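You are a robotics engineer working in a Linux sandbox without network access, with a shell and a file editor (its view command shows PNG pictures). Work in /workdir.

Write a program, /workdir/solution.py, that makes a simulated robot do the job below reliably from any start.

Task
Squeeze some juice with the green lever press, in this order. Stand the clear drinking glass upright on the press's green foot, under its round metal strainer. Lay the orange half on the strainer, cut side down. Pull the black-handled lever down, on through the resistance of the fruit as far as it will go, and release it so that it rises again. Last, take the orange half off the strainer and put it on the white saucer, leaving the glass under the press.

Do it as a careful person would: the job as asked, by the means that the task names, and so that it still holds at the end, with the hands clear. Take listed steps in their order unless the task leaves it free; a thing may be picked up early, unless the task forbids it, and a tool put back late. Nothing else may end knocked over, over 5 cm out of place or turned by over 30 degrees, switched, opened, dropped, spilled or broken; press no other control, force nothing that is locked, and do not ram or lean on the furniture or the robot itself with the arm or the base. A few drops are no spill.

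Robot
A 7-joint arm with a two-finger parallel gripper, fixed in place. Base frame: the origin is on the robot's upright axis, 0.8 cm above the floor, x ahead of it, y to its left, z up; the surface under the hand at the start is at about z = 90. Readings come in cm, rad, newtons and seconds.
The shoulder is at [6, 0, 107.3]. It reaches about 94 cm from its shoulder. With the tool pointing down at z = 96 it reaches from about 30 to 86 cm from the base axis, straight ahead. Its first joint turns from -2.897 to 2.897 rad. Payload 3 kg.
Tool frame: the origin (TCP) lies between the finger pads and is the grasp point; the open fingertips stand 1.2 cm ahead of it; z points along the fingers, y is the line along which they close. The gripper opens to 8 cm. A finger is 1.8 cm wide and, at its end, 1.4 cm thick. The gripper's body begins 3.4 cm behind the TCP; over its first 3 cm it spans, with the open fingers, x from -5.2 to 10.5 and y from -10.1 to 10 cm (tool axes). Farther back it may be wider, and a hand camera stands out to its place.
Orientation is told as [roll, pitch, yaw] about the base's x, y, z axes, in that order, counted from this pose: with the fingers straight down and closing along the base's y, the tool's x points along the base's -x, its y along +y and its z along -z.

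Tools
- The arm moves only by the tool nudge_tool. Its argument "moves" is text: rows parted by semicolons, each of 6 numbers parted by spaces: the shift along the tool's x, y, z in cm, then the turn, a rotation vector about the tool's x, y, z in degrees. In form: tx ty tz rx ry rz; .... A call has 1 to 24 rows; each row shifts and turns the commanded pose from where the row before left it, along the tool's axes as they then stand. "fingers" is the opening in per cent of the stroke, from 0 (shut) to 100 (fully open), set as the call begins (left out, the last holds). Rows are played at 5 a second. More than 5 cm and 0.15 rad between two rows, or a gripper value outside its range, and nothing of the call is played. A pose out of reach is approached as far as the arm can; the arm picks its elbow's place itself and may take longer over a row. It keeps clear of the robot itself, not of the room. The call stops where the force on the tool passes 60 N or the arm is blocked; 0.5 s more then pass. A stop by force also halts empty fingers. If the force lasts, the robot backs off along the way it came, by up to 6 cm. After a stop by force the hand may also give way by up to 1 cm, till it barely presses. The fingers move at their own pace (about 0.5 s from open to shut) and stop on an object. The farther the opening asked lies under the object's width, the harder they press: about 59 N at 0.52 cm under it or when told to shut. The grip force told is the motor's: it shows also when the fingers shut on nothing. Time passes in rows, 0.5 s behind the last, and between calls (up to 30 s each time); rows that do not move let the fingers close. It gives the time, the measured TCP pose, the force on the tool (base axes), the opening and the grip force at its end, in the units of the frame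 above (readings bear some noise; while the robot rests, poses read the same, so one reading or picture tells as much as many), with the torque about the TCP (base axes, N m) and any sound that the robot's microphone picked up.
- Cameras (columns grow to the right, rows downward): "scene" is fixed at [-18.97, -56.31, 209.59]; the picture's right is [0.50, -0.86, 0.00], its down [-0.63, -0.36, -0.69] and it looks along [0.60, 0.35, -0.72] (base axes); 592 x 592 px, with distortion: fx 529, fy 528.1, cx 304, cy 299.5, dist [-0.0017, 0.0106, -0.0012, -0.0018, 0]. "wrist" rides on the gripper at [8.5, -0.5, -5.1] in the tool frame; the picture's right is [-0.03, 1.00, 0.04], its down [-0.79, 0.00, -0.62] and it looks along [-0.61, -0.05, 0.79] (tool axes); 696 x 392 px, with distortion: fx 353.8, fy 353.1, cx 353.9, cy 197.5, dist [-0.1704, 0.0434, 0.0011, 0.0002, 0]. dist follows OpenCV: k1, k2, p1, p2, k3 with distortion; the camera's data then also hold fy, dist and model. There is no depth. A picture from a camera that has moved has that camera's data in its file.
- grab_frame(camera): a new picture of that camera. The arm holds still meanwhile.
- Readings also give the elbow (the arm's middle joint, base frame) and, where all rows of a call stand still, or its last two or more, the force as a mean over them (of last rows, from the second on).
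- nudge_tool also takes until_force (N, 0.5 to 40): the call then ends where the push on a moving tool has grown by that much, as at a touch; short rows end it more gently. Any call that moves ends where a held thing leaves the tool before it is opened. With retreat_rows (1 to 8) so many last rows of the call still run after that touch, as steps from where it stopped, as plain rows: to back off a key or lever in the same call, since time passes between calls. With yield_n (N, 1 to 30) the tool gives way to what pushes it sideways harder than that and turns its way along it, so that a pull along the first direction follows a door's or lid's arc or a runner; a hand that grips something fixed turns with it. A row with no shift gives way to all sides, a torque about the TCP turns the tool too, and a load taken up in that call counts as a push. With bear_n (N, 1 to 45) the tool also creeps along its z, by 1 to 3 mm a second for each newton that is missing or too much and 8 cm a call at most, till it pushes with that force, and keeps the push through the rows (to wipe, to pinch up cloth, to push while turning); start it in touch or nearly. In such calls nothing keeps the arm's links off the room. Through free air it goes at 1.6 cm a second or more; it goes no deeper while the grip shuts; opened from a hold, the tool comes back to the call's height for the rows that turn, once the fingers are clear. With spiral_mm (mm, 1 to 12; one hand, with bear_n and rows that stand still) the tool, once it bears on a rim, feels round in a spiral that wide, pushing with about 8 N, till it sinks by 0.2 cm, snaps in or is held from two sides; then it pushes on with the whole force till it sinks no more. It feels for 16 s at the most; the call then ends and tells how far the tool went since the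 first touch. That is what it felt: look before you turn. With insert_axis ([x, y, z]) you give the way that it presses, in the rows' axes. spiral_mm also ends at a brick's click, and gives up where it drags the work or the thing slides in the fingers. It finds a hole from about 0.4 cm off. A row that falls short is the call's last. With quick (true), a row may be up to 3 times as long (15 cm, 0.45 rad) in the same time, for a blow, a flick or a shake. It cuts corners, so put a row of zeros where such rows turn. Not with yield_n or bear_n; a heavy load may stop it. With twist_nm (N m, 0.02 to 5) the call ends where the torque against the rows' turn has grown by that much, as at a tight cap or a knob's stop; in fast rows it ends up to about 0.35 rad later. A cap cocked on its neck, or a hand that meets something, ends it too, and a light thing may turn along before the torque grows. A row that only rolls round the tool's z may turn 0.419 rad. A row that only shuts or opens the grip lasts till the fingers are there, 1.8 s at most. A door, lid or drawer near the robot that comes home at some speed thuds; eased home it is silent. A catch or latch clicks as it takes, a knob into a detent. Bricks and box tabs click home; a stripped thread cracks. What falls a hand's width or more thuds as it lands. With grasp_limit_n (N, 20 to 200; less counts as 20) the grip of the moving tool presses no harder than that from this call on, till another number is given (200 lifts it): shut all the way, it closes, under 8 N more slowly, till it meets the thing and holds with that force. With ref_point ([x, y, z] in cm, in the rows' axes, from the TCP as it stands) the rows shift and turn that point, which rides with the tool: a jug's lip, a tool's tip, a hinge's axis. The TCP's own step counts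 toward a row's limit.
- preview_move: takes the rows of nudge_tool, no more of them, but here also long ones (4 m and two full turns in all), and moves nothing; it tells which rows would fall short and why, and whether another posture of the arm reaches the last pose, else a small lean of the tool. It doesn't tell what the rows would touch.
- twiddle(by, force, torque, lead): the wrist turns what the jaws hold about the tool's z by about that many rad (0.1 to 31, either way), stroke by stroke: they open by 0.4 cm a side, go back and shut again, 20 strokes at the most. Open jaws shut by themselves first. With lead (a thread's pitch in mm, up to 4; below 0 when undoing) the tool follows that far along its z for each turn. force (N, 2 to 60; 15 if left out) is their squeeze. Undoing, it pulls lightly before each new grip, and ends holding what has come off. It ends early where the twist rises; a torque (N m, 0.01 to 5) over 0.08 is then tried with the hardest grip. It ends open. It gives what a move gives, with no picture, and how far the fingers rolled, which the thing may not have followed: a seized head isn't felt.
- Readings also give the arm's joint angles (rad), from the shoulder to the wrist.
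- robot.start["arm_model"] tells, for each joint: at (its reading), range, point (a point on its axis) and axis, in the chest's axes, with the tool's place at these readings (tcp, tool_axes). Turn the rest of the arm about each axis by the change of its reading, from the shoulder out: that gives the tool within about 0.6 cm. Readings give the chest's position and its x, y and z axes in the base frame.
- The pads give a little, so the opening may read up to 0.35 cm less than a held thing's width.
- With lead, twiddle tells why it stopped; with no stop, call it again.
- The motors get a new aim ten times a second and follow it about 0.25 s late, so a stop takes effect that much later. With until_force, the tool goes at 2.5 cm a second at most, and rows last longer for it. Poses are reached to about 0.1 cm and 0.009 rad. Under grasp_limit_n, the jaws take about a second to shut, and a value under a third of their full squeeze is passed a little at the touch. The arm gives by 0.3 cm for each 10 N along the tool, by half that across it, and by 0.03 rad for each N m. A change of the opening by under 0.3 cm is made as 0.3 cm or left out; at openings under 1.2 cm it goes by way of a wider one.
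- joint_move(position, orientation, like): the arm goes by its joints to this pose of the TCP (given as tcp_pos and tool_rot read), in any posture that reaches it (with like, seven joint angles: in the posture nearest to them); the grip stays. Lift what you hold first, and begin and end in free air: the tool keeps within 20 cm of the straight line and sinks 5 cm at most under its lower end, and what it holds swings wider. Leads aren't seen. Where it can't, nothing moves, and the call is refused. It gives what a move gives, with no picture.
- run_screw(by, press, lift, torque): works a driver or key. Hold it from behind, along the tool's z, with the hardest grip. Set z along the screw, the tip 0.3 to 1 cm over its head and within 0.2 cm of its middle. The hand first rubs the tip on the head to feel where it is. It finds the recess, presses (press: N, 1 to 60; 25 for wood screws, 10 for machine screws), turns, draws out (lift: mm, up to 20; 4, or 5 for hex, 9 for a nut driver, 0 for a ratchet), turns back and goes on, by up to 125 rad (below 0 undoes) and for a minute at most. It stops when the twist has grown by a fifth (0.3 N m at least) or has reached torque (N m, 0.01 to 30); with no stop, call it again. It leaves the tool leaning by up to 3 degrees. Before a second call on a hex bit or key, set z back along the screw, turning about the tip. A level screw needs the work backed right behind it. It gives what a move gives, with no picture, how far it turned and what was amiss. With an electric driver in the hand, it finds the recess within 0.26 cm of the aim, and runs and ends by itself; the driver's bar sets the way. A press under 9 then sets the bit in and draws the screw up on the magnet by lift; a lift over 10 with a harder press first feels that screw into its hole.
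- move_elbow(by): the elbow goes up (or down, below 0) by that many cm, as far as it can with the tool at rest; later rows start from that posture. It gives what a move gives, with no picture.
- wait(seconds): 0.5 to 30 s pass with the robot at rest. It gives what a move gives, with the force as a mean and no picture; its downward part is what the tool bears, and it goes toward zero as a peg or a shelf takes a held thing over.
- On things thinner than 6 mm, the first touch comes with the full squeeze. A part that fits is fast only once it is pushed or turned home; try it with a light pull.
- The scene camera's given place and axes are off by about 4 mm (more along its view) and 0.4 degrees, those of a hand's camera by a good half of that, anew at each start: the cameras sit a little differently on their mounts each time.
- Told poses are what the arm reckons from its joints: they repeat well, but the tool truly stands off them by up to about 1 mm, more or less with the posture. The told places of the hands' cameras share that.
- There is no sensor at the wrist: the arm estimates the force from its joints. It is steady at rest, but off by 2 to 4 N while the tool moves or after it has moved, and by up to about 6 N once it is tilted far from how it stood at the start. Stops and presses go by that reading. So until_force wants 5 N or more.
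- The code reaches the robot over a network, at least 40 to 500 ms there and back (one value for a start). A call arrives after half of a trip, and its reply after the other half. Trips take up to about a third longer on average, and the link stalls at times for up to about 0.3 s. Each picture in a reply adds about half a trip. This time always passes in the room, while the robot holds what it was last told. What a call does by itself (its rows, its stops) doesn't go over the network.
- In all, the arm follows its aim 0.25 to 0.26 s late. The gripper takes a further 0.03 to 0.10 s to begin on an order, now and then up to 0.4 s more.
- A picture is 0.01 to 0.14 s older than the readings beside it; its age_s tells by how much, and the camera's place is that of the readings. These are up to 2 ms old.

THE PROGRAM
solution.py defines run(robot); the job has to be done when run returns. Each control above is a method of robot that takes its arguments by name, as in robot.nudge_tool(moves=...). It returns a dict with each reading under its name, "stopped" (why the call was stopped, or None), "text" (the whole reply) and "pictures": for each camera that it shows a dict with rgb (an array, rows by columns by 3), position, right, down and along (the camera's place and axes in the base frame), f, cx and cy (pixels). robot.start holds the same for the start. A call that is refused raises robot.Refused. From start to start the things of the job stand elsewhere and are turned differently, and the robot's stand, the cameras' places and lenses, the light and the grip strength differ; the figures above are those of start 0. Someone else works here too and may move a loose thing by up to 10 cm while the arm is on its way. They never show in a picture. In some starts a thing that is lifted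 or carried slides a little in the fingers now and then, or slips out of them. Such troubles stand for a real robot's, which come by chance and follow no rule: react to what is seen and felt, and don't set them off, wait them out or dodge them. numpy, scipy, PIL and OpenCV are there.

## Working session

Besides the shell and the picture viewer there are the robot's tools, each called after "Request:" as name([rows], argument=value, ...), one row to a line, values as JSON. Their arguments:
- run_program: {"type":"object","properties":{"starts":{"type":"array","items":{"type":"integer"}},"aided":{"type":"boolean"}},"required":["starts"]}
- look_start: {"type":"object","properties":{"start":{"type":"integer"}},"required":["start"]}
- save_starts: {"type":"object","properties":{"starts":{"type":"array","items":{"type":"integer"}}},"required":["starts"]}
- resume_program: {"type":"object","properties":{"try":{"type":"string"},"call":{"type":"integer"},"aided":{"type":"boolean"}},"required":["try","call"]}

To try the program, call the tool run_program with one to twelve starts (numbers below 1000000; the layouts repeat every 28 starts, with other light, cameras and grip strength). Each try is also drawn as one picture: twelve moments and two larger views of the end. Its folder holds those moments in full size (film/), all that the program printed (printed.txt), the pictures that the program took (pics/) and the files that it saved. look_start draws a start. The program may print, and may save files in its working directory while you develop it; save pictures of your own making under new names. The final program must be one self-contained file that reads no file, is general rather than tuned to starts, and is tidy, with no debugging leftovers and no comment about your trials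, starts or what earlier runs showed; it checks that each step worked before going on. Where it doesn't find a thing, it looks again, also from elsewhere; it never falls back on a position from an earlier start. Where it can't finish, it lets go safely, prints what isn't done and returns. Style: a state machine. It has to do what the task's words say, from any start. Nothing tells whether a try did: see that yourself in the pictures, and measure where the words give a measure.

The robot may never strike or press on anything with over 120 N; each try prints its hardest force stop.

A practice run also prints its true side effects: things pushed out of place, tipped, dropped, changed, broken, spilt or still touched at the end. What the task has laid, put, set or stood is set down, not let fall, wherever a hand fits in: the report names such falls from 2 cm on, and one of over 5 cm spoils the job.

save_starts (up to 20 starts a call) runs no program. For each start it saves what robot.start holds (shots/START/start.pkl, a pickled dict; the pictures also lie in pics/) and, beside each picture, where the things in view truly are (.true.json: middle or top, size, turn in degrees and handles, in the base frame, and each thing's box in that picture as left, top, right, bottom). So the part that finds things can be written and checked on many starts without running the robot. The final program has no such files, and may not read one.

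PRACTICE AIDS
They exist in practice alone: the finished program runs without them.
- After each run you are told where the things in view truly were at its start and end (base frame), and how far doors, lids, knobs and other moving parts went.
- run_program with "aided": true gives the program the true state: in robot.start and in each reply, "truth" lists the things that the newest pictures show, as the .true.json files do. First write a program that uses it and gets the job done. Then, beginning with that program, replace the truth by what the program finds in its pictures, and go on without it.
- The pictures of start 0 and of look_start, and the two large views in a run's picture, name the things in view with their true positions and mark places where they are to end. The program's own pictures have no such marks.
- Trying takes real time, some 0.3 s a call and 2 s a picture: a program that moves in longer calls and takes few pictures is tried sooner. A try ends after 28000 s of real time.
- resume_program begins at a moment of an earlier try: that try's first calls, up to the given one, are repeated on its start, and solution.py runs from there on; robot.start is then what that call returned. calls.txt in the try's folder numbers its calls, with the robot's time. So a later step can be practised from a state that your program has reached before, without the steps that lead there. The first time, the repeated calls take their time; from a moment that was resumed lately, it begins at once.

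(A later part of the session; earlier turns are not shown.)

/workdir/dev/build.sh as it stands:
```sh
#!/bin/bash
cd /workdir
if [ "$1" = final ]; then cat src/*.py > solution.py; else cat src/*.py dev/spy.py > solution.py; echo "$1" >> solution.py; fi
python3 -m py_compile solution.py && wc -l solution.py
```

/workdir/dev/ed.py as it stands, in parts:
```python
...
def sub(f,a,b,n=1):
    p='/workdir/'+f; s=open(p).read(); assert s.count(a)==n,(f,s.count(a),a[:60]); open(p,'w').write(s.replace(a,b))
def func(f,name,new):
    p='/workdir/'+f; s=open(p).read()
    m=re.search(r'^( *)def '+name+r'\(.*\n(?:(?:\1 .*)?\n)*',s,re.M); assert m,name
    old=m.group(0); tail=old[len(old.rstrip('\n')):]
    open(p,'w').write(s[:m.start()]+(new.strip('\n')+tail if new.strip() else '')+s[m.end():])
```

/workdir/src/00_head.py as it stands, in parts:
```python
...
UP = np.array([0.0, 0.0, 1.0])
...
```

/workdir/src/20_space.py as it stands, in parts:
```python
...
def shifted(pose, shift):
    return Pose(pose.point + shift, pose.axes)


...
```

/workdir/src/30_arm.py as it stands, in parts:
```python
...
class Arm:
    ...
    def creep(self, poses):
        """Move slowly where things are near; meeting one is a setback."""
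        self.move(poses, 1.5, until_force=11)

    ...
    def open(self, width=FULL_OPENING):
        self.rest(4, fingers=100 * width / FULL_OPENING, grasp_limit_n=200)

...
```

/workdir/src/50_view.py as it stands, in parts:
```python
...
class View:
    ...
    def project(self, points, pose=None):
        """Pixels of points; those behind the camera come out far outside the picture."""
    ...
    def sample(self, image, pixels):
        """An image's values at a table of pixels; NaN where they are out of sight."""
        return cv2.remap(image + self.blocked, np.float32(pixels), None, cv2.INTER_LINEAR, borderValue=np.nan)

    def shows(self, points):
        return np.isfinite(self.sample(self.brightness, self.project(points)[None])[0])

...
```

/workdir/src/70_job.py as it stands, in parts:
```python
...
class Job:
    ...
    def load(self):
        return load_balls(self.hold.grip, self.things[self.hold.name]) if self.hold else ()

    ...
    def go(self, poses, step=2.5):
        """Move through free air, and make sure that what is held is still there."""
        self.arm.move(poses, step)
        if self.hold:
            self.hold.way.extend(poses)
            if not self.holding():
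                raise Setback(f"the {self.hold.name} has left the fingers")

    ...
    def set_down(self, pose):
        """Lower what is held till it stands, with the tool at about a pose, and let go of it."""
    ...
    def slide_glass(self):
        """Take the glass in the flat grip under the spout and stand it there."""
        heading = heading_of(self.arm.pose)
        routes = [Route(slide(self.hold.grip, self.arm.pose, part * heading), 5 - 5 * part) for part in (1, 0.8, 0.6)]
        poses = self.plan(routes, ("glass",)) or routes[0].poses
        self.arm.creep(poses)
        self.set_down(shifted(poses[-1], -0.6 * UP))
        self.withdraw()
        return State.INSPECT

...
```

```bash
cd /workdir && cat dev/mock.py && cat dev/spy.py && cat dev/ed.py && grep -n "shows" -r dev/*.py src/*.py
```

```text
"""kinematic mock: python3 dev/mock.py first last [move prob] [v]"""
import sys,io,contextlib; sys.path.insert(0,'/workdir/dev')
import os; os.environ['OMP_NUM_THREADS']=os.environ['OPENBLAS_NUM_THREADS']='1'
from lib import *
class Mock:
    class Refused(Exception): pass
    def __init__(s,seed,pm):
        s.rng=r=np.random.default_rng(seed); n=seed%40
        T,P,a=meas.truth(n); s.start=st=pickle.load(open(f'/workdir/shots/{n}/start.pkl','rb'))
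        loc=lambda p:((np.array(p)-P)@turn_about(2,a))*[1,1,0]
        g=T['juice glass']; s.T=dict(glass=Thing(loc(g['centre']),g['size'][0]/2,g['size'][2]),orange=Thing(loc(T['orange half']['centre']),3.6,3.55),saucer=Thing(loc(T['saucer']['centre']),7.5,1.9))
        if seed>=40:
            P=P+r.normal(0,1,3)*[1,1,0]; P[2]=r.uniform(89,91); a+=r.normal(0,1)*DEG
            s.T['glass']=s.T['glass']._replace(radius=r.uniform(3.2,3.88),height=r.uniform(9.3,10.7))
        s.site=Pose(P,turn_about(2,a)); s.q=np.array(st['joint angles']); s.w=8.0; s.gf=0; s.t=0; s.held=None; s.lever=False
        s.aim=s.fk(); s.mount=relative(reading_pose(st),picture_pose(st['pictures']['wrist']))
        s.start=dict(st,**s.read()); s.pm=pm; s.moved=set(); s.notes=[]
    def fk(s): o,a=link_frames(s.q); return Pose(o[0,6],a[0,6])
    def read(s,stop=None):
        p=s.fk(); F=np.zeros(3)
        if s.lever: F=UP*np.interp(lever_angle(relative(s.site,p))/DEG,[0,60,66],[5,25,57])
        return {'tcp_pos':p.point,'tool_rot':Rotation.from_matrix(p.axes@TOOL_DOWN).as_euler('xyz'),'ft_force':F,'gripper_width':s.w,'gripper_force':s.gf,'joint angles':s.q.copy(),'stopped':stop,'time_s':s.t}
    def coworker(s):
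        p=relative(s.site,s.fk()).point
        for n,t in s.T.items():
            if n not in s.moved and n!=s.held and np.linalg.norm(p-t.base)<22:
                s.moved.add(n)
                if s.rng.random()<s.pm:
                    for _ in range(30):
                        b=t.base+s.rng.uniform(4,10)*ahead(s.rng.uniform(0,7))
                        B=np.array([[(-10.5,15.5),(-10,10)],[(-19.5,21),(31.7,57)],[(-10,16),(-51.5,-26.5)],[(28,60),(-99,99)],[(-99,-31),(-99,99)],[(-31,30),(48,150)],[(-27,-8),(-85,-55)]])
                        d=np.linalg.norm(np.maximum(np.maximum(B[...,0]-b[:2],b[:2]-B[...,1]),0),axis=1).min()
                        if d>t.radius+0.5 and all(np.linalg.norm(o.base-b)>o.radius+t.radius+1 for m,o in s.T.items() if m!=n):
                            s.T[n]=t._replace(base=b); s.notes.append(f'{n}->{b[:2].round(0)}'); break
    def nudge_tool(s,moves,fingers=None,until_force=None,**k):
        rows=np.array([r.split() for r in moves.split(';')],float); stop=None
        p=relative(s.site,s.fk())
        if fingers==0:
            n=min(('glass','orange'),key=lambda n:np.linalg.norm(s.T[n].base+s.T[n].height*.7*UP-p.point))
            if np.hypot(*(s.T[n].base-p.point)[:2])<2: s.held=n; s.off=(s.T[n].base-p.point)@p.axes; s.w=6.3; s.gf=20
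            else: s.w=0
        elif fingers is not None:
            s.w=fingers*.08; s.gf=0; s.lever=s.w<2
            if s.held:
                b=p.point+p.axes@s.off; b[2]=s.sp.ground(b) or 0; s.T[s.held]=s.T[s.held]._replace(base=b); s.held=None
        if until_force==6: rows=rows[:max(len(rows)-(4 if s.held else 6),0)]; stop='force'
        for r in rows:
            new=compose(s.aim,Pose(r[:3],Rotation.from_rotvec(r[3:],degrees=True).as_matrix()))
            for t in between(s.aim,new,1,0.05): s.q=np.clip(follow(s.q[None],t)[0][0],*s.sp.limits.T)
            s.aim=new; s.t+=max(0.2,np.linalg.norm(r[:3])/2.5 if until_force else 0)
            if np.linalg.norm(s.fk().point-new.point)>0.3: s.notes.append('SHORT '+s.state)
            s.watch()
        s.t+=0.8; s.coworker(); return s.read(stop)
    def watch(s):
        keep=s.sp.things; s.sp.things={n:t._replace(radius=t.radius-.9,height=t.height-(1.5 if n=='saucer' else .4)) for n,t in s.T.items() if n!=s.held}
        p=relative(s.site,s.fk()).point
        near=[n for n,t in s.T.items() if n!='saucer' and np.hypot(*(t.base-p)[:2])<6]
        g=s.sp.ball_gaps(s.q,near+['lever']*('LEVER' in s.state or s.lever))[0]; s.sp.things=keep
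        if g.min()<-0.3 and s.state!='FIND_PRESS': s.notes.append(f'HIT {s.state} ball{g.argmin()}')
    def joint_move(s,position,orientation,like):
        if s.held: s.notes.append('JOINTCARRY')
        for q in np.linspace(s.q,like,6)[1:]: s.q=q; s.watch()
        s.q=s.q+s.rng.normal(0,0.04,7); s.aim=reading_pose(dict(tcp_pos=position,tool_rot=orientation))
        for _ in range(3): s.q=follow(s.q[None],s.aim)[0][0]
        s.t+=1.3; return s.read()
    def grab_frame(s,camera):
        c=compose(s.fk(),s.mount); p=dict(s.start['pictures']['wrist'],position=c.point,right=c.axes[:,0],down=c.axes[:,1],along=c.axes[:,2]); return dict(s.read(),pictures={camera:p})
def trial(seed,pm,verbose=False):
    m=Mock(seed,pm); job=Job(m); m.sp=job.space; e=job.eyes; m.state=''; cpu={}
    lib_=sys.modules['lib']; lib_.press_site=lambda v:m.site
    def register(v): e.foot_traces.append(0); return True
    def mg(v): e.sizes['glass']=m.T['glass'][1:]; e.models['glass']=1
    def sightings(n,v):
        t=m.T[n]; ring=t.base+circles((t.radius,t.height if n!='orange' else 1.2)); ray=ring.mean(0)-v.pose.point
        if v.shows(ring).mean()>0.5 and -ray[2]>0.38*np.linalg.norm(ray): yield 0.9,t.base+m.rng.normal(0,0.05,3)*[1,1,0]
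    e.register=register; e.measure_glass=mg; e.sightings=sightings; e.sees_glass_walls=lambda *a:True; e.sees_juice=lambda v:True; e.sees_lever_up=lambda *a:True
    for st in State:
        n=st.name.lower()
        if hasattr(job,n):
            def g(f=getattr(job,n),st=st):
                m.state=st.name; t=time.process_time()
                if verbose: print(f' {m.t:.0f}',st.name,job.arm.pose.point,round(heading_of(job.arm.pose)/DEG),m.q)
                try: return f()
                finally: cpu[st.name]=cpu.get(st.name,0)+time.process_time()-t
            setattr(job,n,g)
    out=io.StringIO(); T0={n:t.base[:2].round(0) for n,t in m.T.items()}
    with contextlib.redirect_stdout(sys.stdout if verbose else out): job.run()
    L=out.getvalue().splitlines(); notes=list(dict.fromkeys(m.notes))
    bad=len(L)>1 or any(n[0] in 'HSJ' for n in notes)
    if bad or verbose: print(seed,'FAIL' if L and L[-1][0]=='N' else 'ok',f'{m.t:.0f}s cpu {sum(cpu.values()):.0f}',*T0.values(),notes,{l[:70]:L.count(l) for l in L[:-1]},flush=True)
    return m,job,cpu
if __name__=='__main__':
    a=sys.argv; C=[]
    for seed in (range(int(a[1]),int(a[2])) if ',' not in a[1] else map(int,a[1].strip(',').split(','))):
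        m,j,c=trial(seed,float(a[3]),len(a)>4); C.append((m.t,sum(c.values())))
    print('median/max time,cpu',np.median(C,0),np.max(C,0))


import pickle, sys, time, random
EXP={}
class Spy:
    def __init__(s, robot):
        s.r=robot; s.start=robot.start; s.Refused=robot.Refused; s.T={}; s.log=[]; s.tag=''; s.note(robot.start,'start')
    def note(s,r,name):
        s.T.update({a['name']:a for a in r.get('truth') or []})
        s.log.append((name,s.tag,r))
        if r['stopped']: print('   STOP',name,r.get('time_s'),r['stopped'][:75],r.get('ft_force'))
        if r.get('heard'): print('   SOUND',r.get('time_s'),r['heard'])
    def sabotage(s,kw):
        rows=kw['moves'].split(';')
        if len(rows)<EXP['row']: EXP['row']-=len(rows); return s.r.nudge_tool(**kw)
        EXP['drop']=None; s.r.nudge_tool(**dict(kw,moves=';'.join(rows[:EXP['row']])))
        r=dict(s.r.nudge_tool(moves='0 0 0 0 0 0',fingers=100)); r['stopped']='stopped: the held thing left the tool (forced)'; return r
    def __getattr__(s,n):
        def f(**kw):
            try: r=s.sabotage(kw) if n=='nudge_tool' and EXP.get('drop')==s.tag and 'fingers' not in kw else getattr(s.r,n)(**kw)
            except s.Refused as e: print('   REFUSED',n,e); s.log.append((n,s.tag,{'refused':str(e)})); raise
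            s.note(r,n); return r
        return f

def run(robot):
    np.set_printoptions(suppress=True,precision=2,linewidth=200)
    robot=Spy(robot); out=sys.stdout; sys.stdout=open('out.txt','w',buffering=1)
    job=Job(robot)
    if isinstance(EXP.get('row'),list): EXP['row']=random.Random(str(robot.start['tcp_pos'])).choice(EXP['row'])
    if 'edge' in EXP:
        want=random.Random(str(robot.start['tcp_pos'])).choice(EXP['edge']); go=job.go; left=[1]
        def go2(poses,step=2.5):
            if left and job.hold and job.hold.name=='glass' and len(poses)>1:
                last=job.arm.pose
                for k,pose in enumerate(poses):
                    for p in between(last,pose,0.2,1):
                        b=gripped_base(job.hold.grip,p)
                        if outside_distance(abs(b[0]-2.5)-13,abs(b[1])-10)<want:
                            left.clear(); go(poses[:k]+[p],step); job.arm.open(); raise Setback(f'forced drop {want} from the edge')
                    last=pose
            go(poses,step)
        job.go=go2
    if EXP.get('until'): setattr(job,EXP['until'],lambda:State.GIVEN_UP)
    def true(name):
        T=robot.T.get(dict(glass='juice glass',orange='orange half',saucer='saucer')[name])
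        if T: return (np.array(T['centre'])-(1.4 if name=='orange' else T['size'][2]/2)*UP-job.space.site.point)@job.space.site.axes
    def wrap_state(n):
        f=getattr(job,n)
        def g():
            robot.tag=n; print(f"[{len(robot.log)}] {job.arm.reading['time_s']:.0f}s {n.upper()} tcp {job.arm.pose.point} h {heading_of(job.arm.pose)/DEG:.0f} w {job.arm.opening} F {job.arm.force.round(0)}"+(' angle %.1f'%(lever_angle(job.arm.pose)/DEG) if job.hook else '')); return f()
        setattr(job,n,g)
    for st in State:
        if hasattr(job,st.name.lower()): wrap_state(st.name.lower())
    def after(obj,n,say):
        f=getattr(obj,n)
        def g(*a,**k):
            r=f(*a,**k); print(f'   [{len(robot.log)-1}]',n,*say(r,*a)); return r
        setattr(obj,n,g)
    sg=job.eyes.sightings; last=[]
    def sightings(n,v):
        r=list(sg(n,v)); last.append(max([round(float(x[0]),2) for x in r],default=0)); return r
    job.eyes.sightings=sightings
    def found(r,n,*v):
        o=[n,list(last)]; last.clear()
        if r: o.append(job.things[n].base)
        if true(n) is not None: o+=['err',job.things[n].base-true(n)] if r else ['MISSED true',true(n)]
        return o
    after(job.eyes,'find',found); after(job.eyes,'track',found)
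    after(job.eyes,'measure_glass',lambda r,v:[np.array(job.eyes.sizes.get('glass',0))*[2,1],robot.T.get('juice glass',{}).get('size'),'traces',len(job.eyes.foot_traces),'site',job.space.site.point+STRAINER_TOP*UP-robot.T.get('press strainer',{}).get('top',0),'mount',job.eyes.mount_error[:3]])
    after(job.eyes,'sees_glass_walls',lambda r:[r,np.array(getattr(job.eyes,'dbg',0))])
    after(job.eyes,'sees_juice',lambda r,v:[r]); after(job.eyes,'sees_lever_up',lambda r:[r])
    after(job.arm,'touch',lambda r,p:[r,job.arm.pose.point-p.point,job.arm.force.round(0),*([true(job.hold.name),robot.T['juice glass']['tilt']] if job.hold and robot.T else [])])
    after(job,'grasp',lambda r,n,g,f:[n,'tilt %.0f'%(g.tilt/DEG),job.arm.opening,job.arm.reading['gripper_force'],true(n)])
    try: job.run()
    finally:
        pickle.dump(robot.log,open('log.pkl','wb')); sys.stdout=out
        print(''.join(l for l in open('out.txt') if l[0] not in ' [' and not l.startswith('DBG'))[-600:])
import re
def sub(f,a,b,n=1):
    p='/workdir/'+f; s=open(p).read(); assert s.count(a)==n,(f,s.count(a),a[:60]); open(p,'w').write(s.replace(a,b))
def func(f,name,new):
    p='/workdir/'+f; s=open(p).read()
    m=re.search(r'^( *)def '+name+r'\(.*\n(?:(?:\1 .*)?\n)*',s,re.M); assert m,name
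    old=m.group(0); tail=old[len(old.rstrip('\n')):]
    open(p,'w').write(s[:m.start()]+(new.strip('\n')+tail if new.strip() else '')+s[m.end():])
dev/mock.py:75:        if v.shows(ring).mean()>0.5 and -ray[2]>0.38*np.linalg.norm(ray): yield 0.9,t.base+m.rng.normal(0,0.05,3)*[1,1,0]
src/50_view.py:58:    def shows(self, points):
src/50_view.py:78:        """Where a shape's outline shows, up to reach from its place, and how much of it is in sight.
src/60_eyes.py:8:# How a thing shows: in which image, its shape, and the level ring that it is searched by.
src/60_eyes.py:82:        """Places where a view shows a thing, each with the share of its outline that fits there."""
src/60_eyes.py:118:        """Note where a view shows a thing now; the farther from its last place, the better it has to fit."""
src/60_eyes.py:142:        """Whether the black handle shows at the top of its way."""
src/60_eyes.py:149:        """Whether the bottom of the glass shows orange rather than the green of the foot."""
```

```bash
cd /workdir && python3 - <<'E'
import sys; sys.path.insert(0,'dev')
from ed import *
func('src/50_view.py','shows','')
sub('dev/mock.py',"v.shows(ring).mean()","np.isfinite(v.sample(v.brightness,v.project(ring)[None])[0]).mean()")
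sub('src/70_job.py',"""        self.arm.creep(poses)
        self.set_down(shifted(poses[-1], -0.6 * UP))""","""        self.go(poses[:1])
        self.arm.creep(poses[1:])
        self.set_down(shifted(poses[-1], -0.6 * UP))""")
E
sed -n 50,66p src/50_view.py; dev/build.sh && time dev/mock2.sh 0 28 0.3
```

```text
        gain = 1 + square * (k1 + square * (k2 + square * k3)) + 2 * (p1 * y + p2 * x)
        return np.stack([lens["f"] * (x * gain + p2 * square) + lens["cx"],
                         lens["fy"] * (y * gain + p1 * square) + lens["cy"]], -1)

    def sample(self, image, pixels):
        """An image's values at a table of pixels; NaN where they are out of sight."""
        return cv2.remap(image + self.blocked, np.float32(pixels), None, cv2.INTER_LINEAR, borderValue=np.nan)

    def scale(self, point):
        """Pixels to a cm at a point."""
        return self.picture["f"] / np.linalg.norm(point - self.pose.point)

    def outline(self, shape, count):
        """Evenly spaced points on a convex shape's outline, and their outward normals in the picture."""
        rays = shape - self.pose.point
        rays = Rotation.align_vectors([UP], [rays.mean(0)])[0].apply(rays)
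        corners = cv2.convexHull(np.float32(rays[:, :2] / rays[:, 2:]), returnPoints=False)[:, 0]
1510 solution.py
median/max time,cpu [238.58   7.67] [249.27  10.38]
median/max time,cpu [236.11   7.37] [250.52   8.79]
real	1m50.832s
user	3m32.371s
sys	0m0.353s
```

Request:
run_program(starts=[5006,31,36,35,5013,5027], aided=true)

```text
start 5006: the program ran to its end; ended at 262 s after 152 calls; force stops 0; side effects: none; picture: runs/023_start5006/film.png
truly, at the start (base frame, cm): juice glass middle [34.0, 24.8, 94.3], turned -94.0 degrees; foot of the orange press top [44.5, 48.7, 91.0], turned -140.0 degrees; orange half middle [15.6, 50.5, 91.0]; press strainer top [44.5, 48.7, 111.1], turned -140.0 degrees; orange press lever middle [47.3, 51.1, 131.2], turned to -0.0 degrees (shut 0.0, open 68.0); saucer middle [27.3, 65.9, 90.6], turned -145.0 degrees; carbonator clamp lever middle [72.0, 22.2, 124.7], turned to 0.0 degrees (shut 0.0, open 60.0); table water bottle middle [66.9, -9.8, 99.6], turned -69.0 degrees; gas cylinder valve middle [83.2, 19.9, 121.2], turned to 0.0 degrees (shut 0.0, open 90.0); farm milk bottle middle [76.3, -14.7, 98.1], turned -50.0 degrees
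truly, at the end (base frame, cm): juice glass middle [44.5, 48.2, 95.7], turned -165.0 degrees; foot of the orange press top [44.5, 48.7, 91.0], turned -140.0 degrees; orange half middle [27.2, 65.5, 91.4]; press strainer top [44.5, 48.7, 111.1], turned -140.0 degrees; orange press lever middle [47.3, 51.1, 131.2], turned to -0.0 degrees (shut 0.0, open 68.0); saucer middle [27.3, 65.9, 90.6], turned -145.0 degrees; carbonator clamp lever middle [72.0, 22.2, 124.7], turned to 0.0 degrees (shut 0.0, open 60.0); gas key middle [70.0, 29.0, 100.6], slid to -0.0 (shut 0.0, open 0.4)
truly, parts that move: orange press lever turns from 0 (shut) to 68 (open) degrees: -0 at the start, -0 to 67 on the way, -0 at the end; carbonator clamp lever turns from 0 (shut) to 60 (open) degrees: 0 at the start, 0 to 0 on the way, 0 at the end; gas cylinder valve turns from 0 (shut) to 90 (open) degrees: 0 at the start, 0 to 0 on the way, 0 at the end; gas key slides from 0 (shut) to 4 (open) mm: -0 at the start, -0 to -0 on the way, -0 at the end; nut mill run key slides from 0 (shut) to 4 (open) mm: -0 at the start, -0 to -0 on the way, -0 at the end; nut hopper lid turns from 0 (shut) to 100 (open) degrees: -0 at the start, -0 to -0 on the way, -0 at the end; nut butter mill power switch turns from -25 (shut) to 25 (open) degrees: -25 at the start, -25 to -25 on the way, -25 at the end; top label drawer slides from 0 (shut) to 400 (open) mm: 0 at the start, 0 to 0 on the way, 0 at the end
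Done: the juice is in the glass under the press, and the orange half is on the saucer.

start 31: the program ran to its end; ended at 323 s after 183 calls; force stops 0; side effects: none; picture: runs/023_start31/film.png
truly, at the start (base frame, cm): juice glass middle [45.6, 11.4, 94.4], turned 6.0 degrees; foot of the orange press top [37.4, 50.5, 90.6], turned -139.0 degrees; orange half middle [8.7, 52.0, 90.6]; press strainer top [37.4, 50.5, 110.7], turned -139.0 degrees; orange press lever middle [40.1, 52.8, 130.8], turned to -0.0 degrees (shut 0.0, open 68.0); saucer middle [27.0, 65.5, 90.2], turned -140.0 degrees; carbonator clamp lever middle [65.1, 24.3, 124.3], turned to 0.0 degrees (shut 0.0, open 60.0); gas cylinder valve middle [76.4, 22.1, 120.8], turned to 0.0 degrees (shut 0.0, open 90.0); table water bottle middle [66.7, -1.6, 99.2], turned -35.0 degrees; farm milk bottle middle [70.0, -12.5, 97.7], turned -49.0 degrees
truly, at the end (base frame, cm): juice glass middle [37.3, 49.8, 95.8], turned -29.0 degrees; foot of the orange press top [37.4, 50.5, 90.6], turned -139.0 degrees; orange half middle [26.6, 65.6, 91.0]; press strainer top [37.4, 50.5, 110.7], turned -139.0 degrees; orange press lever middle [40.1, 52.8, 130.8], turned to -0.0 degrees (shut 0.0, open 68.0); saucer middle [26.9, 65.6, 90.2], turned -140.0 degrees; nut mill run key middle [10.3, 75.3, 104.2], slid to -0.0 (shut 0.0, open 0.4); carbonator clamp lever middle [65.1, 24.3, 124.3], turned to 0.0 degrees (shut 0.0, open 60.0); gas key middle [63.0, 31.0, 100.2], slid to -0.0 (shut 0.0, open 0.4)
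truly, parts that move: orange press lever turns from 0 (shut) to 68 (open) degrees: -0 at the start, -0 to 64.2 on the way, -0 at the end; carbonator clamp lever turns from 0 (shut) to 60 (open) degrees: 0 at the start, 0 to 0 on the way, 0 at the end; gas cylinder valve turns from 0 (shut) to 90 (open) degrees: 0 at the start, 0 to 0 on the way, 0 at the end; gas key slides from 0 (shut) to 4 (open) mm: -0 at the start, -0 to -0 on the way, -0 at the end; nut mill run key slides from 0 (shut) to 4 (open) mm: -0 at the start, -0 to -0 on the way, -0 at the end; nut hopper lid turns from 0 (shut) to 100 (open) degrees: -0 at the start, -0 to -0 on the way, -0 at the end; nut butter mill power switch turns from -25 (shut) to 25 (open) degrees: -25 at the start, -25 to -25 on the way, -25 at the end; top label drawer slides from 0 (shut) to 400 (open) mm: 0 at the start, 0 to 0 on the way, 0 at the end
SLIDE_GLASS: the glass has left the fingers
Done: the juice is in the glass under the press, and the orange half is on the saucer.

start 36: the program ran to its end; ended at 300 s after 147 calls; force stops 0; side effects: none; picture: runs/023_start36/film.png
truly, at the start (base frame, cm): juice glass middle [51.4, 10.8, 96.2], turned -135.0 degrees; foot of the orange press top [54.6, 31.3, 92.3], turned -179.0 degrees; orange half middle [31.8, 50.5, 92.3]; press strainer top [54.6, 31.3, 112.4], turned -179.0 degrees; orange press lever middle [58.2, 31.3, 132.5], turned to -0.0 degrees (shut 0.0, open 68.0); saucer middle [58.3, 54.3, 91.9], turned 40.0 degrees; carbonator clamp lever middle [59.2, -6.7, 126.0], turned to 0.0 degrees (shut 0.0, open 60.0); gas cylinder valve middle [66.4, -15.6, 122.6], turned to 0.0 degrees (shut 0.0, open 90.0); gas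 key middle [61.9, -0.1, 101.9], slid to -0.0 (shut 0.0, open 0.4)
truly, at the end (base frame, cm): juice glass middle [54.4, 30.5, 97.6], turned -96.0 degrees; foot of the orange press top [54.6, 31.3, 92.3], turned -179.0 degrees; orange half middle [58.1, 54.2, 92.7]; press strainer top [54.6, 31.3, 112.4], turned -179.0 degrees; orange press lever middle [58.2, 31.3, 132.5], turned to -0.0 degrees (shut 0.0, open 68.0); saucer middle [58.3, 54.3, 91.9], turned 40.0 degrees; carbonator clamp lever middle [59.2, -6.7, 126.0], turned to 0.0 degrees (shut 0.0, open 60.0); gas key middle [61.9, -0.1, 101.9], slid to -0.0 (shut 0.0, open 0.4)
truly, parts that move: orange press lever turns from 0 (shut) to 68 (open) degrees: -0 at the start, -0 to 64.3 on the way, -0 at the end; carbonator clamp lever turns from 0 (shut) to 60 (open) degrees: 0 at the start, 0 to 0 on the way, 0 at the end; gas cylinder valve turns from 0 (shut) to 90 (open) degrees: 0 at the start, 0 to 0 on the way, 0 at the end; gas key slides from 0 (shut) to 4 (open) mm: -0 at the start, -0 to -0 on the way, -0 at the end; nut mill run key slides from 0 (shut) to 4 (open) mm: -0 at the start, -0 to -0 on the way, -0 at the end; nut hopper lid turns from 0 (shut) to 100 (open) degrees: -0 at the start, -0 to -0 on the way, -0 at the end; top label drawer slides from 0 (shut) to 400 (open) mm: 0 at the start, 0 to 0 on the way, 0 at the end; nut butter mill power switch turns from -25 (shut) to 25 (open) degrees: -25 at the start, -25 to -25 on the way, -25 at the end
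Done: the juice is in the glass under the press, and the orange half is on the saucer.

start 35: the program ran to its end; ended at 234 s after 151 calls; force stops 0; side effects: none; picture: runs/023_start35/film.png
truly, at the start (base frame, cm): juice glass middle [38.5, 29.1, 94.2], turned -27.0 degrees; foot of the orange press top [50.3, 41.6, 90.4], turned -140.0 degrees; orange half middle [19.6, 43.3, 90.4]; press strainer top [50.3, 41.6, 110.5], turned -140.0 degrees; orange press lever middle [53.0, 43.9, 130.6], turned to -0.0 degrees (shut 0.0, open 68.0); saucer middle [34.0, 53.0, 90.0], turned 40.0 degrees; carbonator clamp lever middle [77.5, 14.8, 124.1], turned to 0.0 degrees (shut 0.0, open 60.0); table water bottle middle [71.4, -17.6, 99.0], turned -30.0 degrees; gas cylinder valve middle [88.7, 12.4, 120.7], turned to 0.0 degrees (shut 0.0, open 90.0); farm milk bottle middle [81.5, -22.1, 97.5], turned -50.0 degrees
truly, at the end (base frame, cm): juice glass middle [50.3, 40.9, 95.6], turned -67.0 degrees; orange half middle [33.9, 53.0, 90.8]; press strainer top [50.3, 41.6, 110.5], turned -140.0 degrees; orange press lever middle [53.0, 43.9, 130.6], turned to -0.0 degrees (shut 0.0, open 68.0); saucer middle [34.0, 53.0, 90.0], turned 40.0 degrees; carbonator clamp lever middle [77.5, 14.8, 124.1], turned to 0.0 degrees (shut 0.0, open 60.0); nut mill run key middle [23.7, 67.0, 104.0], slid to -0.0 (shut 0.0, open 0.4); gas key middle [75.5, 21.6, 100.0], slid to -0.0 (shut 0.0, open 0.4)
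truly, parts that move: orange press lever turns from 0 (shut) to 68 (open) degrees: -0 at the start, -0 to 66.8 on the way, -0 at the end; carbonator clamp lever turns from 0 (shut) to 60 (open) degrees: 0 at the start, 0 to 0 on the way, 0 at the end; gas cylinder valve turns from 0 (shut) to 90 (open) degrees: 0 at the start, 0 to 0 on the way, 0 at the end; gas key slides from 0 (shut) to 4 (open) mm: -0 at the start, -0 to -0 on the way, -0 at the end; nut mill run key slides from 0 (shut) to 4 (open) mm: -0 at the start, -0 to -0 on the way, -0 at the end; nut hopper lid turns from 0 (shut) to 100 (open) degrees: -0 at the start, -0 to -0 on the way, -0 at the end; nut butter mill power switch turns from -25 (shut) to 25 (open) degrees: -25 at the start, -25 to -25 on the way, -25 at the end; top label drawer slides from 0 (shut) to 400 (open) mm: 0 at the start, 0 to 0 on the way, 0 at the end
Done: the juice is in the glass under the press, and the orange half is on the saucer.

start 5013: the program ran to its end; ended at 242 s after 148 calls; force stops 0; side effects: none; picture: runs/023_start5013/film.png
truly, at the start (base frame, cm): juice glass middle [41.1, -6.6, 94.4], turned 96.0 degrees; foot of the orange press top [59.3, 19.8, 90.6], turned 178.0 degrees; orange half middle [38.1, 40.9, 90.6]; press strainer top [59.3, 19.8, 110.7], turned 178.0 degrees; orange press lever middle [63.0, 19.7, 130.8], turned to -0.0 degrees (shut 0.0, open 68.0); saucer middle [61.9, 36.3, 90.2], turned -178.0 degrees; carbonator clamp lever middle [62.2, -18.3, 124.4], turned to 0.0 degrees (shut 0.0, open 60.0); gas cylinder valve middle [69.1, -27.5, 120.9], turned to 0.0 degrees (shut 0.0, open 90.0); gas key middle [65.2, -11.9, 100.2], slid to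 -0.0 (shut 0.0, open 0.4)
truly, at the end (base frame, cm): juice glass middle [59.1, 19.3, 95.8], turned 76.0 degrees; foot of the orange press top [59.3, 19.8, 90.6], turned 178.0 degrees; orange half middle [61.7, 36.1, 91.0]; press strainer top [59.3, 19.8, 110.7], turned 178.0 degrees; orange press lever middle [63.0, 19.7, 130.8], turned to -0.0 degrees (shut 0.0, open 68.0); saucer middle [62.0, 36.5, 90.2], turned -179.0 degrees; carbonator clamp lever middle [62.2, -18.3, 124.4], turned to 0.0 degrees (shut 0.0, open 60.0); gas key middle [65.2, -11.9, 100.2], slid to -0.0 (shut 0.0, open 0.4)
truly, parts that move: orange press lever turns from 0 (shut) to 68 (open) degrees: -0 at the start, -0 to 64.9 on the way, -0 at the end; carbonator clamp lever turns from 0 (shut) to 60 (open) degrees: 0 at the start, 0 to 0 on the way, 0 at the end; gas cylinder valve turns from 0 (shut) to 90 (open) degrees: 0 at the start, 0 to 0 on the way, 0 at the end; gas key slides from 0 (shut) to 4 (open) mm: -0 at the start, -0 to -0 on the way, -0 at the end; nut mill run key slides from 0 (shut) to 4 (open) mm: -0 at the start, -0 to -0 on the way, -0 at the end; nut hopper lid turns from 0 (shut) to 100 (open) degrees: -0 at the start, -0 to -0 on the way, -0 at the end; nut butter mill power switch turns from -25 (shut) to 25 (open) degrees: -25 at the start, -25 to -25 on the way, -25 at the end; top label drawer slides from 0 (shut) to 400 (open) mm: 0 at the start, 0 to 0 on the way, 0 at the end
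Done: the juice is in the glass under the press, and the orange half is on the saucer.

start 5027: the program ran to its end; ended at 277 s after 152 calls; force stops 0; side effects: none; picture: runs/023_start5027/film.png
truly, at the start (base frame, cm): juice glass middle [56.5, 36.2, 94.9], turned 27.0 degrees; foot of the orange press top [41.1, 44.9, 91.7], turned -138.0 degrees; orange half middle [11.7, 46.4, 91.7]; press strainer top [41.1, 44.9, 111.8], turned -138.0 degrees; orange press lever middle [43.8, 47.3, 131.9], turned to -0.0 degrees (shut 0.0, open 68.0); saucer middle [21.3, 37.2, 91.3], turned -137.0 degrees; carbonator clamp lever middle [69.5, 19.3, 125.4], turned to 0.0 degrees (shut 0.0, open 60.0); table water bottle middle [70.0, -5.8, 100.3], turned -93.0 degrees; gas cylinder valve middle [80.8, 17.4, 121.9], turned to 0.0 degrees (shut 0.0, open 90.0); farm milk bottle middle [75.1, -17.4, 98.8], turned -48.0 degrees
truly, at the end (base frame, cm): juice glass middle [41.6, 44.2, 96.3], turned 107.0 degrees; foot of the orange press top [41.1, 44.9, 91.7], turned -138.0 degrees; orange half middle [21.1, 37.2, 92.1]; press strainer top [41.1, 44.9, 111.8], turned -138.0 degrees; orange press lever middle [43.8, 47.3, 131.9], turned to -0.0 degrees (shut 0.0, open 68.0); saucer middle [21.3, 37.2, 91.3], turned -137.0 degrees; nut mill run key middle [13.5, 69.1, 105.3], slid to -0.0 (shut 0.0, open 0.4); carbonator clamp lever middle [69.5, 19.3, 125.4], turned to 0.0 degrees (shut 0.0, open 60.0); gas key middle [67.2, 26.0, 101.3], slid to -0.0 (shut 0.0, open 0.4)
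truly, parts that move: orange press lever turns from 0 (shut) to 68 (open) degrees: -0 at the start, -0 to 64 on the way, -0 at the end; carbonator clamp lever turns from 0 (shut) to 60 (open) degrees: 0 at the start, 0 to 0 on the way, 0 at the end; gas cylinder valve turns from 0 (shut) to 90 (open) degrees: 0 at the start, 0 to 0 on the way, 0 at the end; gas key slides from 0 (shut) to 4 (open) mm: -0 at the start, -0 to -0 on the way, -0 at the end; nut mill run key slides from 0 (shut) to 4 (open) mm: -0 at the start, -0 to -0 on the way, -0 at the end; nut hopper lid turns from 0 (shut) to 100 (open) degrees: -0 at the start, -0 to -0 on the way, -0 at the end; top label drawer slides from 0 (shut) to 400 (open) mm: 0 at the start, 0 to 0 on the way, 0 at the end; nut butter mill power switch turns from -25 (shut) to 25 (open) degrees: -25 at the start, -25 to -25 on the way, -25 at the end
Done: the juice is in the glass under the press, and the orange half is on the saucer.
```

```bash
cd /workdir && ls runs | tr '\n' ' ' | head -c 2500; echo; ls runs/023_start5027; grep -rl "as far as" runs --include=*.txt | head; cat dev/digest.py | head -40; python3 dev/digest.py runs/023_*
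```

```text
003_start10 004_start10 005_start9 006_start9 007_start9 008_start22 009_start0 009_start1 009_start10 009_start11 009_start12 009_start15 009_start18 009_start2 009_start3 009_start5 009_start6 009_start8 010_start10 010_start11 010_start2 010_start6 011_start2 012_start2 013_start0 013_start1 013_start10 013_start3 013_start5 013_start6 013_start8 013_start9 014_start0 014_start13 014_start16 014_start21 014_start24 014_start25 014_start5 014_start7 015_start1 015_start14 015_start17 015_start19 015_start20 015_start23 015_start26 015_start27 015_start3 015_start4 016_start10 016_start28 016_start29 016_start30 016_start31 016_start32 017_start31 017_start39 017_start40 017_start43 018_start33 018_start34 018_start35 018_start36 018_start37 018_start38 018_start41 018_start42 018_start44 018_start45 018_start46 018_start50 019_start34 019_start38 019_start41 020_start34 020_start38 020_start41 020_start42 023_start31 023_start35 023_start36 023_start5006 023_start5013 023_start5027 
calls.txt
film
film.png
log.pkl
out.txt
pics
printed.txt
solution.py
import sys,re
for run in sys.argv[1:]:
    L=open(run+'/out.txt').read().splitlines(); o=[]; st=''; pos={}
    for k,l in enumerate(L):
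        m=re.match(r'\[\d+\] \d+s (\w+)',l)
        if m:
            st=m[1]
            if st=='RELEASE_LEVER': o.append('pull'+l[l.index(' F '):])
            continue
        m=re.search(r'\[(\d+)\] (?:find|track) (\w+) \[(.*?)\] *(\[.*?\])?',l)
        if m:
            sh=max(map(float,m[3].split(','))) if m[3] else 0
            e=re.search(r'err \[(.*?)\]',l); e=max(abs(float(x)) for x in e[1].split()[:2]) if e else 0
            p=[float(x) for x in m[4][1:-1].split()] if m[4] else None
            mv=p and m[2] in pos and max(abs(a-b) for a,b in zip(p,pos[m[2]]))>0.8
            if sh<0.7 or e>0.6 or mv: o.append(f'{st}[{m[1]}] {m[2]} sh {sh} e {e}'+(f' moved {pos[m[2]]}->{p}' if mv else ''))
            if p: pos[m[2]]=p
        elif 'grasp' in l: pos.pop(l.split()[2],None)
        elif 'STOP' in l and 'touch True' not in ''.join(L[k+1:k+3]): o.append(st+l[:95])
        elif 'False' in l or 'REFUSED' in l or ('SOUND' in l and st!='PULL_LEVER') or (l[0] not in ' [' and not l.startswith('Done')): o.append(st+' '+l.strip()[:110])
    print(run.split('/')[-1],' | '.join(o))
023_start31 SLIDE_GLASS SLIDE_GLASS: the glass has left the fingers | pull F [  3. -20.  52.] angle 64.0
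023_start35 pull F [-1. -3. 56.] angle 66.8
023_start36 pull F [  0. -17.  54.] angle 64.6
023_start5006 pull F [-3. -2. 57.] angle 67.2
023_start5013 pull F [  4. -16.  54.] angle 64.8
023_start5027 pull F [ -0. -20.  53.] angle 63.9
```

```bash
cd /workdir && cat > /tmp/lv.py <<'E'
import pickle,sys,numpy as np
for d in sys.argv[1:]:
    L=pickle.load(open(d+'/log.pkl','rb'))
    print(d)
    T={}
    for n,tag,r in L:
        T.update({a['name']:a for a in r.get('truth') or []})
        if tag=='pull_lever':
            lv=T.get('orange press lever'); o=T.get('orange half')
            print('  t %.1f F %.1f'%(r['time_s'],np.linalg.norm(r['ft_force'])),np.round(r['tcp_pos'],2),{k:v for k,v in lv.items() if k in('at','value','turned','position','q')} or lv.get('joint'),o['centre'],o['size'])
E
python3 /tmp/lv.py runs/023_start5027 runs/023_start5006
```

```text
runs/023_start5027Traceback (most recent call last):
  File "/tmp/lv.py", line 10, in <module>
    print('  t %.1f F %.1f'%(r['time_s'],np.linalg.norm(r['ft_force'])),np.round(r['tcp_pos'],2),{k:v for k,v in lv.items() if k in('at','value','turned','position','q')} or lv.get('joint'),o['centre'],o['size'])
                                                                                                                                                                                                          ~^^^^^^^^
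KeyError: 'size'
```

```bash
cd /workdir && cat > /tmp/lv.py <<'E'
import pickle,sys,numpy as np
for d in sys.argv[1:]:
    L=pickle.load(open(d+'/log.pkl','rb'))
    print(d)
    T={}
    for n,tag,r in L:
        T.update({a['name']:a for a in r.get('truth') or []})
        if tag=='pull_lever':
            lv=T.get('orange press lever'); o=T.get('orange half')
            print('  t %.1f F %.1f'%(r['time_s'],np.linalg.norm(r['ft_force'])),r['ft_force'],r['torque'],np.round(r['tcp_pos'],2),o['centre'],r.get('heard'))
    print(lv,o)
E
python3 /tmp/lv.py runs/023_start5027 runs/023_start5006
```

```text
runs/023_start5027
  t 172.8 F 26.5 [17.2, 4.5, 19.6] [-0.12, 0.32, -0.14] [ 26.61  32.45 135.62] [41.2, 44.9, 113.2] None
  t 176.8 F 35.4 [17.2, -7.0, 30.1] [0.15, 1.03, 0.21] [ 23.77  28.54 122.3 ] [41.2, 44.9, 113.2] None
  t 178.2 F 35.6 [17.1, -7.5, 30.3] [0.17, 1.03, 0.22] [ 23.77  28.54 122.3 ] [41.2, 44.9, 113.2] None
  t 180.2 F 35.2 [13.2, -9.4, 31.3] [0.11, 0.63, 0.24] [ 23.68  28.47 121.24] [41.2, 44.9, 113.2] None
  t 182.2 F 36.6 [16.5, -8.8, 31.5] [0.11, 0.94, 0.21] [ 23.62  28.41 120.21] [41.2, 44.9, 113.2] None
  t 184.2 F 40.7 [15.2, -10.0, 36.4] [0.09, 0.92, 0.23] [ 23.55  28.42 119.36] [41.2, 44.9, 113.2] None
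  t 186.0 F 46.9 [15.2, -9.9, 43.3] [-0.08, 0.79, 0.37] [ 23.58  28.41 118.84] [41.3, 44.9, 113.1] None
  t 187.6 F 49.0 [12.2, -13.2, 45.6] [-0.04, 0.82, 0.12] [ 23.56  28.45 118.56] [41.3, 44.9, 113.1] None
  t 189.2 F 52.3 [14.2, -10.7, 49.2] [-0.13, 0.94, 0.13] [ 23.56  28.44 118.18] [41.3, 44.9, 113.1] None
  t 190.6 F 55.2 [15.1, -12.5, 51.6] [0.21, 1.0, 0.14] [ 23.61  28.45 118.1 ] [41.3, 44.9, 113.1] None
  t 192.0 F 56.4 [13.3, -15.5, 52.6] [0.29, 0.94, 0.13] [ 23.61  28.46 118.08] [41.3, 44.9, 113.1] None
  t 196.8 F 56.4 [13.3, -15.3, 52.6] [0.3, 0.96, 0.15] [ 23.61  28.46 118.08] [41.3, 44.9, 113.1] None
  t 198.2 F 56.4 [13.3, -15.4, 52.6] [0.3, 0.97, 0.13] [ 23.61  28.46 118.08] [41.3, 44.9, 113.1] None
  t 203.0 F 56.4 [13.3, -15.3, 52.6] [0.29, 0.95, 0.16] [ 23.61  28.46 118.08] [41.3, 44.9, 113.1] None
{'name': 'orange press lever', 'centre': [37.3, 41.4, 117.8], 'handles': [[25.2, 30.5, 120.0]], 'moves': 'turns', 'axis': [0.67, -0.74, 0.0], 'pivot': [48.9, 51.9, 117.8], 'now': 64.0, 'shut_open': [0.0, 68.0]} {'name': 'orange half', 'centre': [41.3, 44.9, 113.1], 'corners': [[44.7, 43.6, 112.2], [42.5, 48.3, 112.2], [37.7, 45.8, 111.9], [39.7, 41.5, 111.8]], 'top_z': 114.9}
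runs/023_start5006
  t 164.7 F 4.2 [1.2, -3.1, 2.6] [0.28, 0.18, -0.37] [ 28.74  36.78 134.4 ] [44.6, 48.6, 112.5] None
  t 168.5 F 4.2 [-0.5, 2.9, 3.0] [0.01, -0.19, 0.08] [ 25.9   33.27 120.69] [44.6, 48.6, 112.5] None
  t 169.8 F 3.3 [-0.3, 1.5, 2.9] [0.06, -0.15, 0.01] [ 25.9   33.26 120.65] [44.6, 48.6, 112.5] None
  t 171.8 F 4.2 [-1.9, 0.0, 3.7] [0.21, -0.05, 0.03] [ 25.83  33.25 119.49] [44.6, 48.6, 112.5] None
  t 173.9 F 11.4 [-2.8, 0.2, 11.0] [0.01, -0.02, 0.0] [ 25.8   33.23 118.52] [44.6, 48.6, 112.5] None
  t 176.0 F 19.6 [-3.0, 1.7, 19.3] [-0.12, 0.17, -0.05] [ 25.8   33.23 117.71] [44.6, 48.6, 112.4] None
  t 178.1 F 28.5 [0.8, 2.3, 28.4] [-0.43, 0.29, 0.13] [ 25.81  33.26 116.9 ] [44.6, 48.6, 112.4] thud
  t 180.1 F 41.0 [0.3, -0.4, 41.0] [-0.46, 0.19, 0.04] [ 25.86  33.32 116.28] [44.7, 48.6, 112.3] None
  t 181.8 F 50.0 [-2.3, -1.8, 49.9] [-0.52, 0.03, -0.05] [ 25.89  33.37 115.87] [44.7, 48.6, 112.3] None
  t 183.2 F 54.1 [-1.1, -3.7, 54.0] [-0.46, 0.21, 0.07] [ 25.92  33.39 115.71] [44.7, 48.6, 112.3] None
  t 184.5 F 54.6 [-1.8, -3.3, 54.5] [-0.57, 0.18, 0.07] [ 25.93  33.39 115.64] [44.7, 48.6, 112.3] None
  t 185.8 F 57.4 [-1.0, -3.6, 57.3] [-0.43, 0.22, 0.11] [ 25.95  33.39 115.63] [44.7, 48.6, 112.3] None
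  t 190.4 F 57.3 [-1.0, -3.6, 57.2] [-0.44, 0.22, 0.12] [ 25.94  33.39 115.63] [44.7, 48.6, 112.3] None
  t 191.7 F 57.4 [-1.0, -3.6, 57.3] [-0.45, 0.23, 0.15] [ 25.94  33.39 115.63] [44.7, 48.6, 112.3] None
  t 196.4 F 57.4 [-1.0, -3.6, 57.3] [-0.45, 0.23, 0.14] [ 25.94  33.39 115.63] [44.7, 48.6, 112.3] None
{'name': 'orange press lever', 'centre': [40.6, 45.4, 116.3], 'handles': [[28.1, 34.9, 117.7]], 'moves': 'turns', 'axis': [0.64, -0.77, 0.0], 'pivot': [52.6, 55.5, 117.1], 'now': 67.0, 'shut_open': [0.0, 68.0]} {'name': 'orange half', 'centre': [44.7, 48.6, 112.3], 'corners': [[47.1, 45.7, 111.8], [47.5, 51.1, 111.7], [42.1, 51.4, 111.8], [41.8, 46.2, 111.9]], 'top_z': 113.7}
```

```bash
cd /workdir && ls runs/023_start5027/pics | tr '\n' ' '; echo; grep -v "^   " runs/023_start5027/out.txt; grep -n "sees_juice" runs/023_start5027/out.txt runs/023_start5006/out.txt; grep -h "RELEASE_LEVER" runs/0{13,14,15,16,17,18}*/out.txt | sed 's/.* F //' | sort -k5 | awk '{print $NF}' | sort -n | tr '\n' ' '; ls dev; ls NOTES* notes* 2>/dev/null
```

```text
000_scene.json 000_scene.png 000_wrist.json 000_wrist.png 001_scene.json 001_scene.png 008_wrist.json 008_wrist.png 013_wrist.json 013_wrist.png 022_wrist.json 022_wrist.png 027_wrist.json 027_wrist.png 037_wrist.json 037_wrist.png 040_wrist.json 040_wrist.png 042_wrist.json 042_wrist.png 074_wrist.json 074_wrist.png 083_wrist.json 083_wrist.png 085_wrist.json 085_wrist.png 107_wrist.json 107_wrist.png 145_wrist.json 145_wrist.png 153_wrist.json 153_wrist.png 157_wrist.json 157_wrist.png 159_wrist.json 159_wrist.png 166_wrist.json 166_wrist.png 168_wrist.json 168_wrist.png 180_wrist.json 180_wrist.png 186_wrist.json 186_wrist.png 
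[1] 0s FIND_PRESS tcp [ 56.83  -6.99 130.6 ] h -0 w 8.0 F [0. 0. 0.]
[2] 0s SURVEY tcp [-23.41 -48.82  40.6 ] h -41 w 8.0 F [0. 0. 0.]
[23] 28s TAKE_GLASS tcp [-12.97 -16.34  28.75] h 45 w 8.0 F [-1.  0.  0.]
[37] 56s STAGE_GLASS tcp [  5.15 -16.75   7.46] h 0 w 6.74 F [-2.  0.  3.]
[44] 74s SLIDE_GLASS tcp [-1.25 -7.32  9.23] h 80 w 6.79 F [-3.  1. -0.]
[51] 88s INSPECT tcp [ -1.81 -10.33  19.25] h 80 w 7.98 F [-2.  1. -2.]
[59] 99s TAKE_ORANGE tcp [-12.99  -0.06  33.1 ] h -0 w 7.98 F [-1. -0.  0.]
[70] 116s LOAD_ORANGE tcp [-20.69  20.9    2.06] h 40 w 6.1 F [-2.  1. -0.]
[81] 141s INSPECT tcp [-6.95  5.63 34.55] h -40 w 7.96 F [ 0. -0.  0.]
[86] 146s HOOK_LEVER tcp [-12.99  -0.02  33.07] h -0 w 7.96 F [-1.  0. -2.]
[97] 167s PULL_LEVER tcp [-2.67  2.03 59.52] h -85 w 1.36 F [-2.  2.  1.] angle 0.1
[111] 203s RELEASE_LEVER tcp [-24.    -0.5   27.98] h 0 w 1.36 F [ -0. -20.  53.] angle 63.9
[116] 218s INSPECT tcp [-1.99 -6.86 59.9 ] h -84 w 7.98 F [-4.  3. -1.]
[123] 227s TAKE_ORANGE tcp [-13.02  -0.04  33.09] h 0 w 7.98 F [-2.  1. -1.]
[131] 242s SERVE_ORANGE tcp [ 0.22 -0.21 23.59] h -0 w 6.07 F [-0.  2.  0.]
[147] 270s INSPECT tcp [-26.    10.98  16.4 ] h -30 w 8.0 F [ 0. -0. -0.]
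Done: the juice is in the glass under the press, and the orange half is on the saucer.
runs/023_start5027/out.txt:45:   [122] sees_juice True
runs/023_start5027/out.txt:59:   [152] sees_juice True
runs/023_start5006/out.txt:46:   [124] sees_juice True
runs/023_start5006/out.txt:60:   [152] sees_juice True
62.4 62.8 63.9 64.1 64.2 64.3 64.4 64.4 64.6 64.7 64.8 64.8 64.9 65.1 65.4 65.4 65.5 65.5 65.6 65.6 65.7 65.7 65.8 65.8 65.8 65.8 66.0 66.2 66.2 66.3 66.3 66.4 66.4 66.5 66.5 66.6 66.7 66.7 66.8 66.9 66.9 66.9 66.9 66.9 67.1 base0.py
build.sh
digest.py
ed.py
expo.py
grasperr.py
grid.py
k0.py
levertest.py
lib.py
logs.py
meas.py
mock.py
mock2.sh
moves.py
plantest.py
proto.py
slides.py
spy.py
t1.py
t2.py
t3.py
t4.py
t5.py
t6.py
trace.py
```

```bash
cd /workdir && python3 - <<'E'
import cv2,glob,numpy as np
ims=[]
for d in ['023_start5027','023_start31','023_start36','023_start5013','023_start35','023_start5006']:
    f=sorted(glob.glob(f'runs/{d}/pics/*wrist.png'))[-1]
    im=cv2.imread(f); cv2.putText(im,d,(5,20),0,0.6,(0,0,255),2); ims.append(im)
cv2.imwrite('v/a.png',np.vstack([np.hstack(ims[i:i+2]) for i in (0,2,4)]))
E
```

```text
(no output)
```

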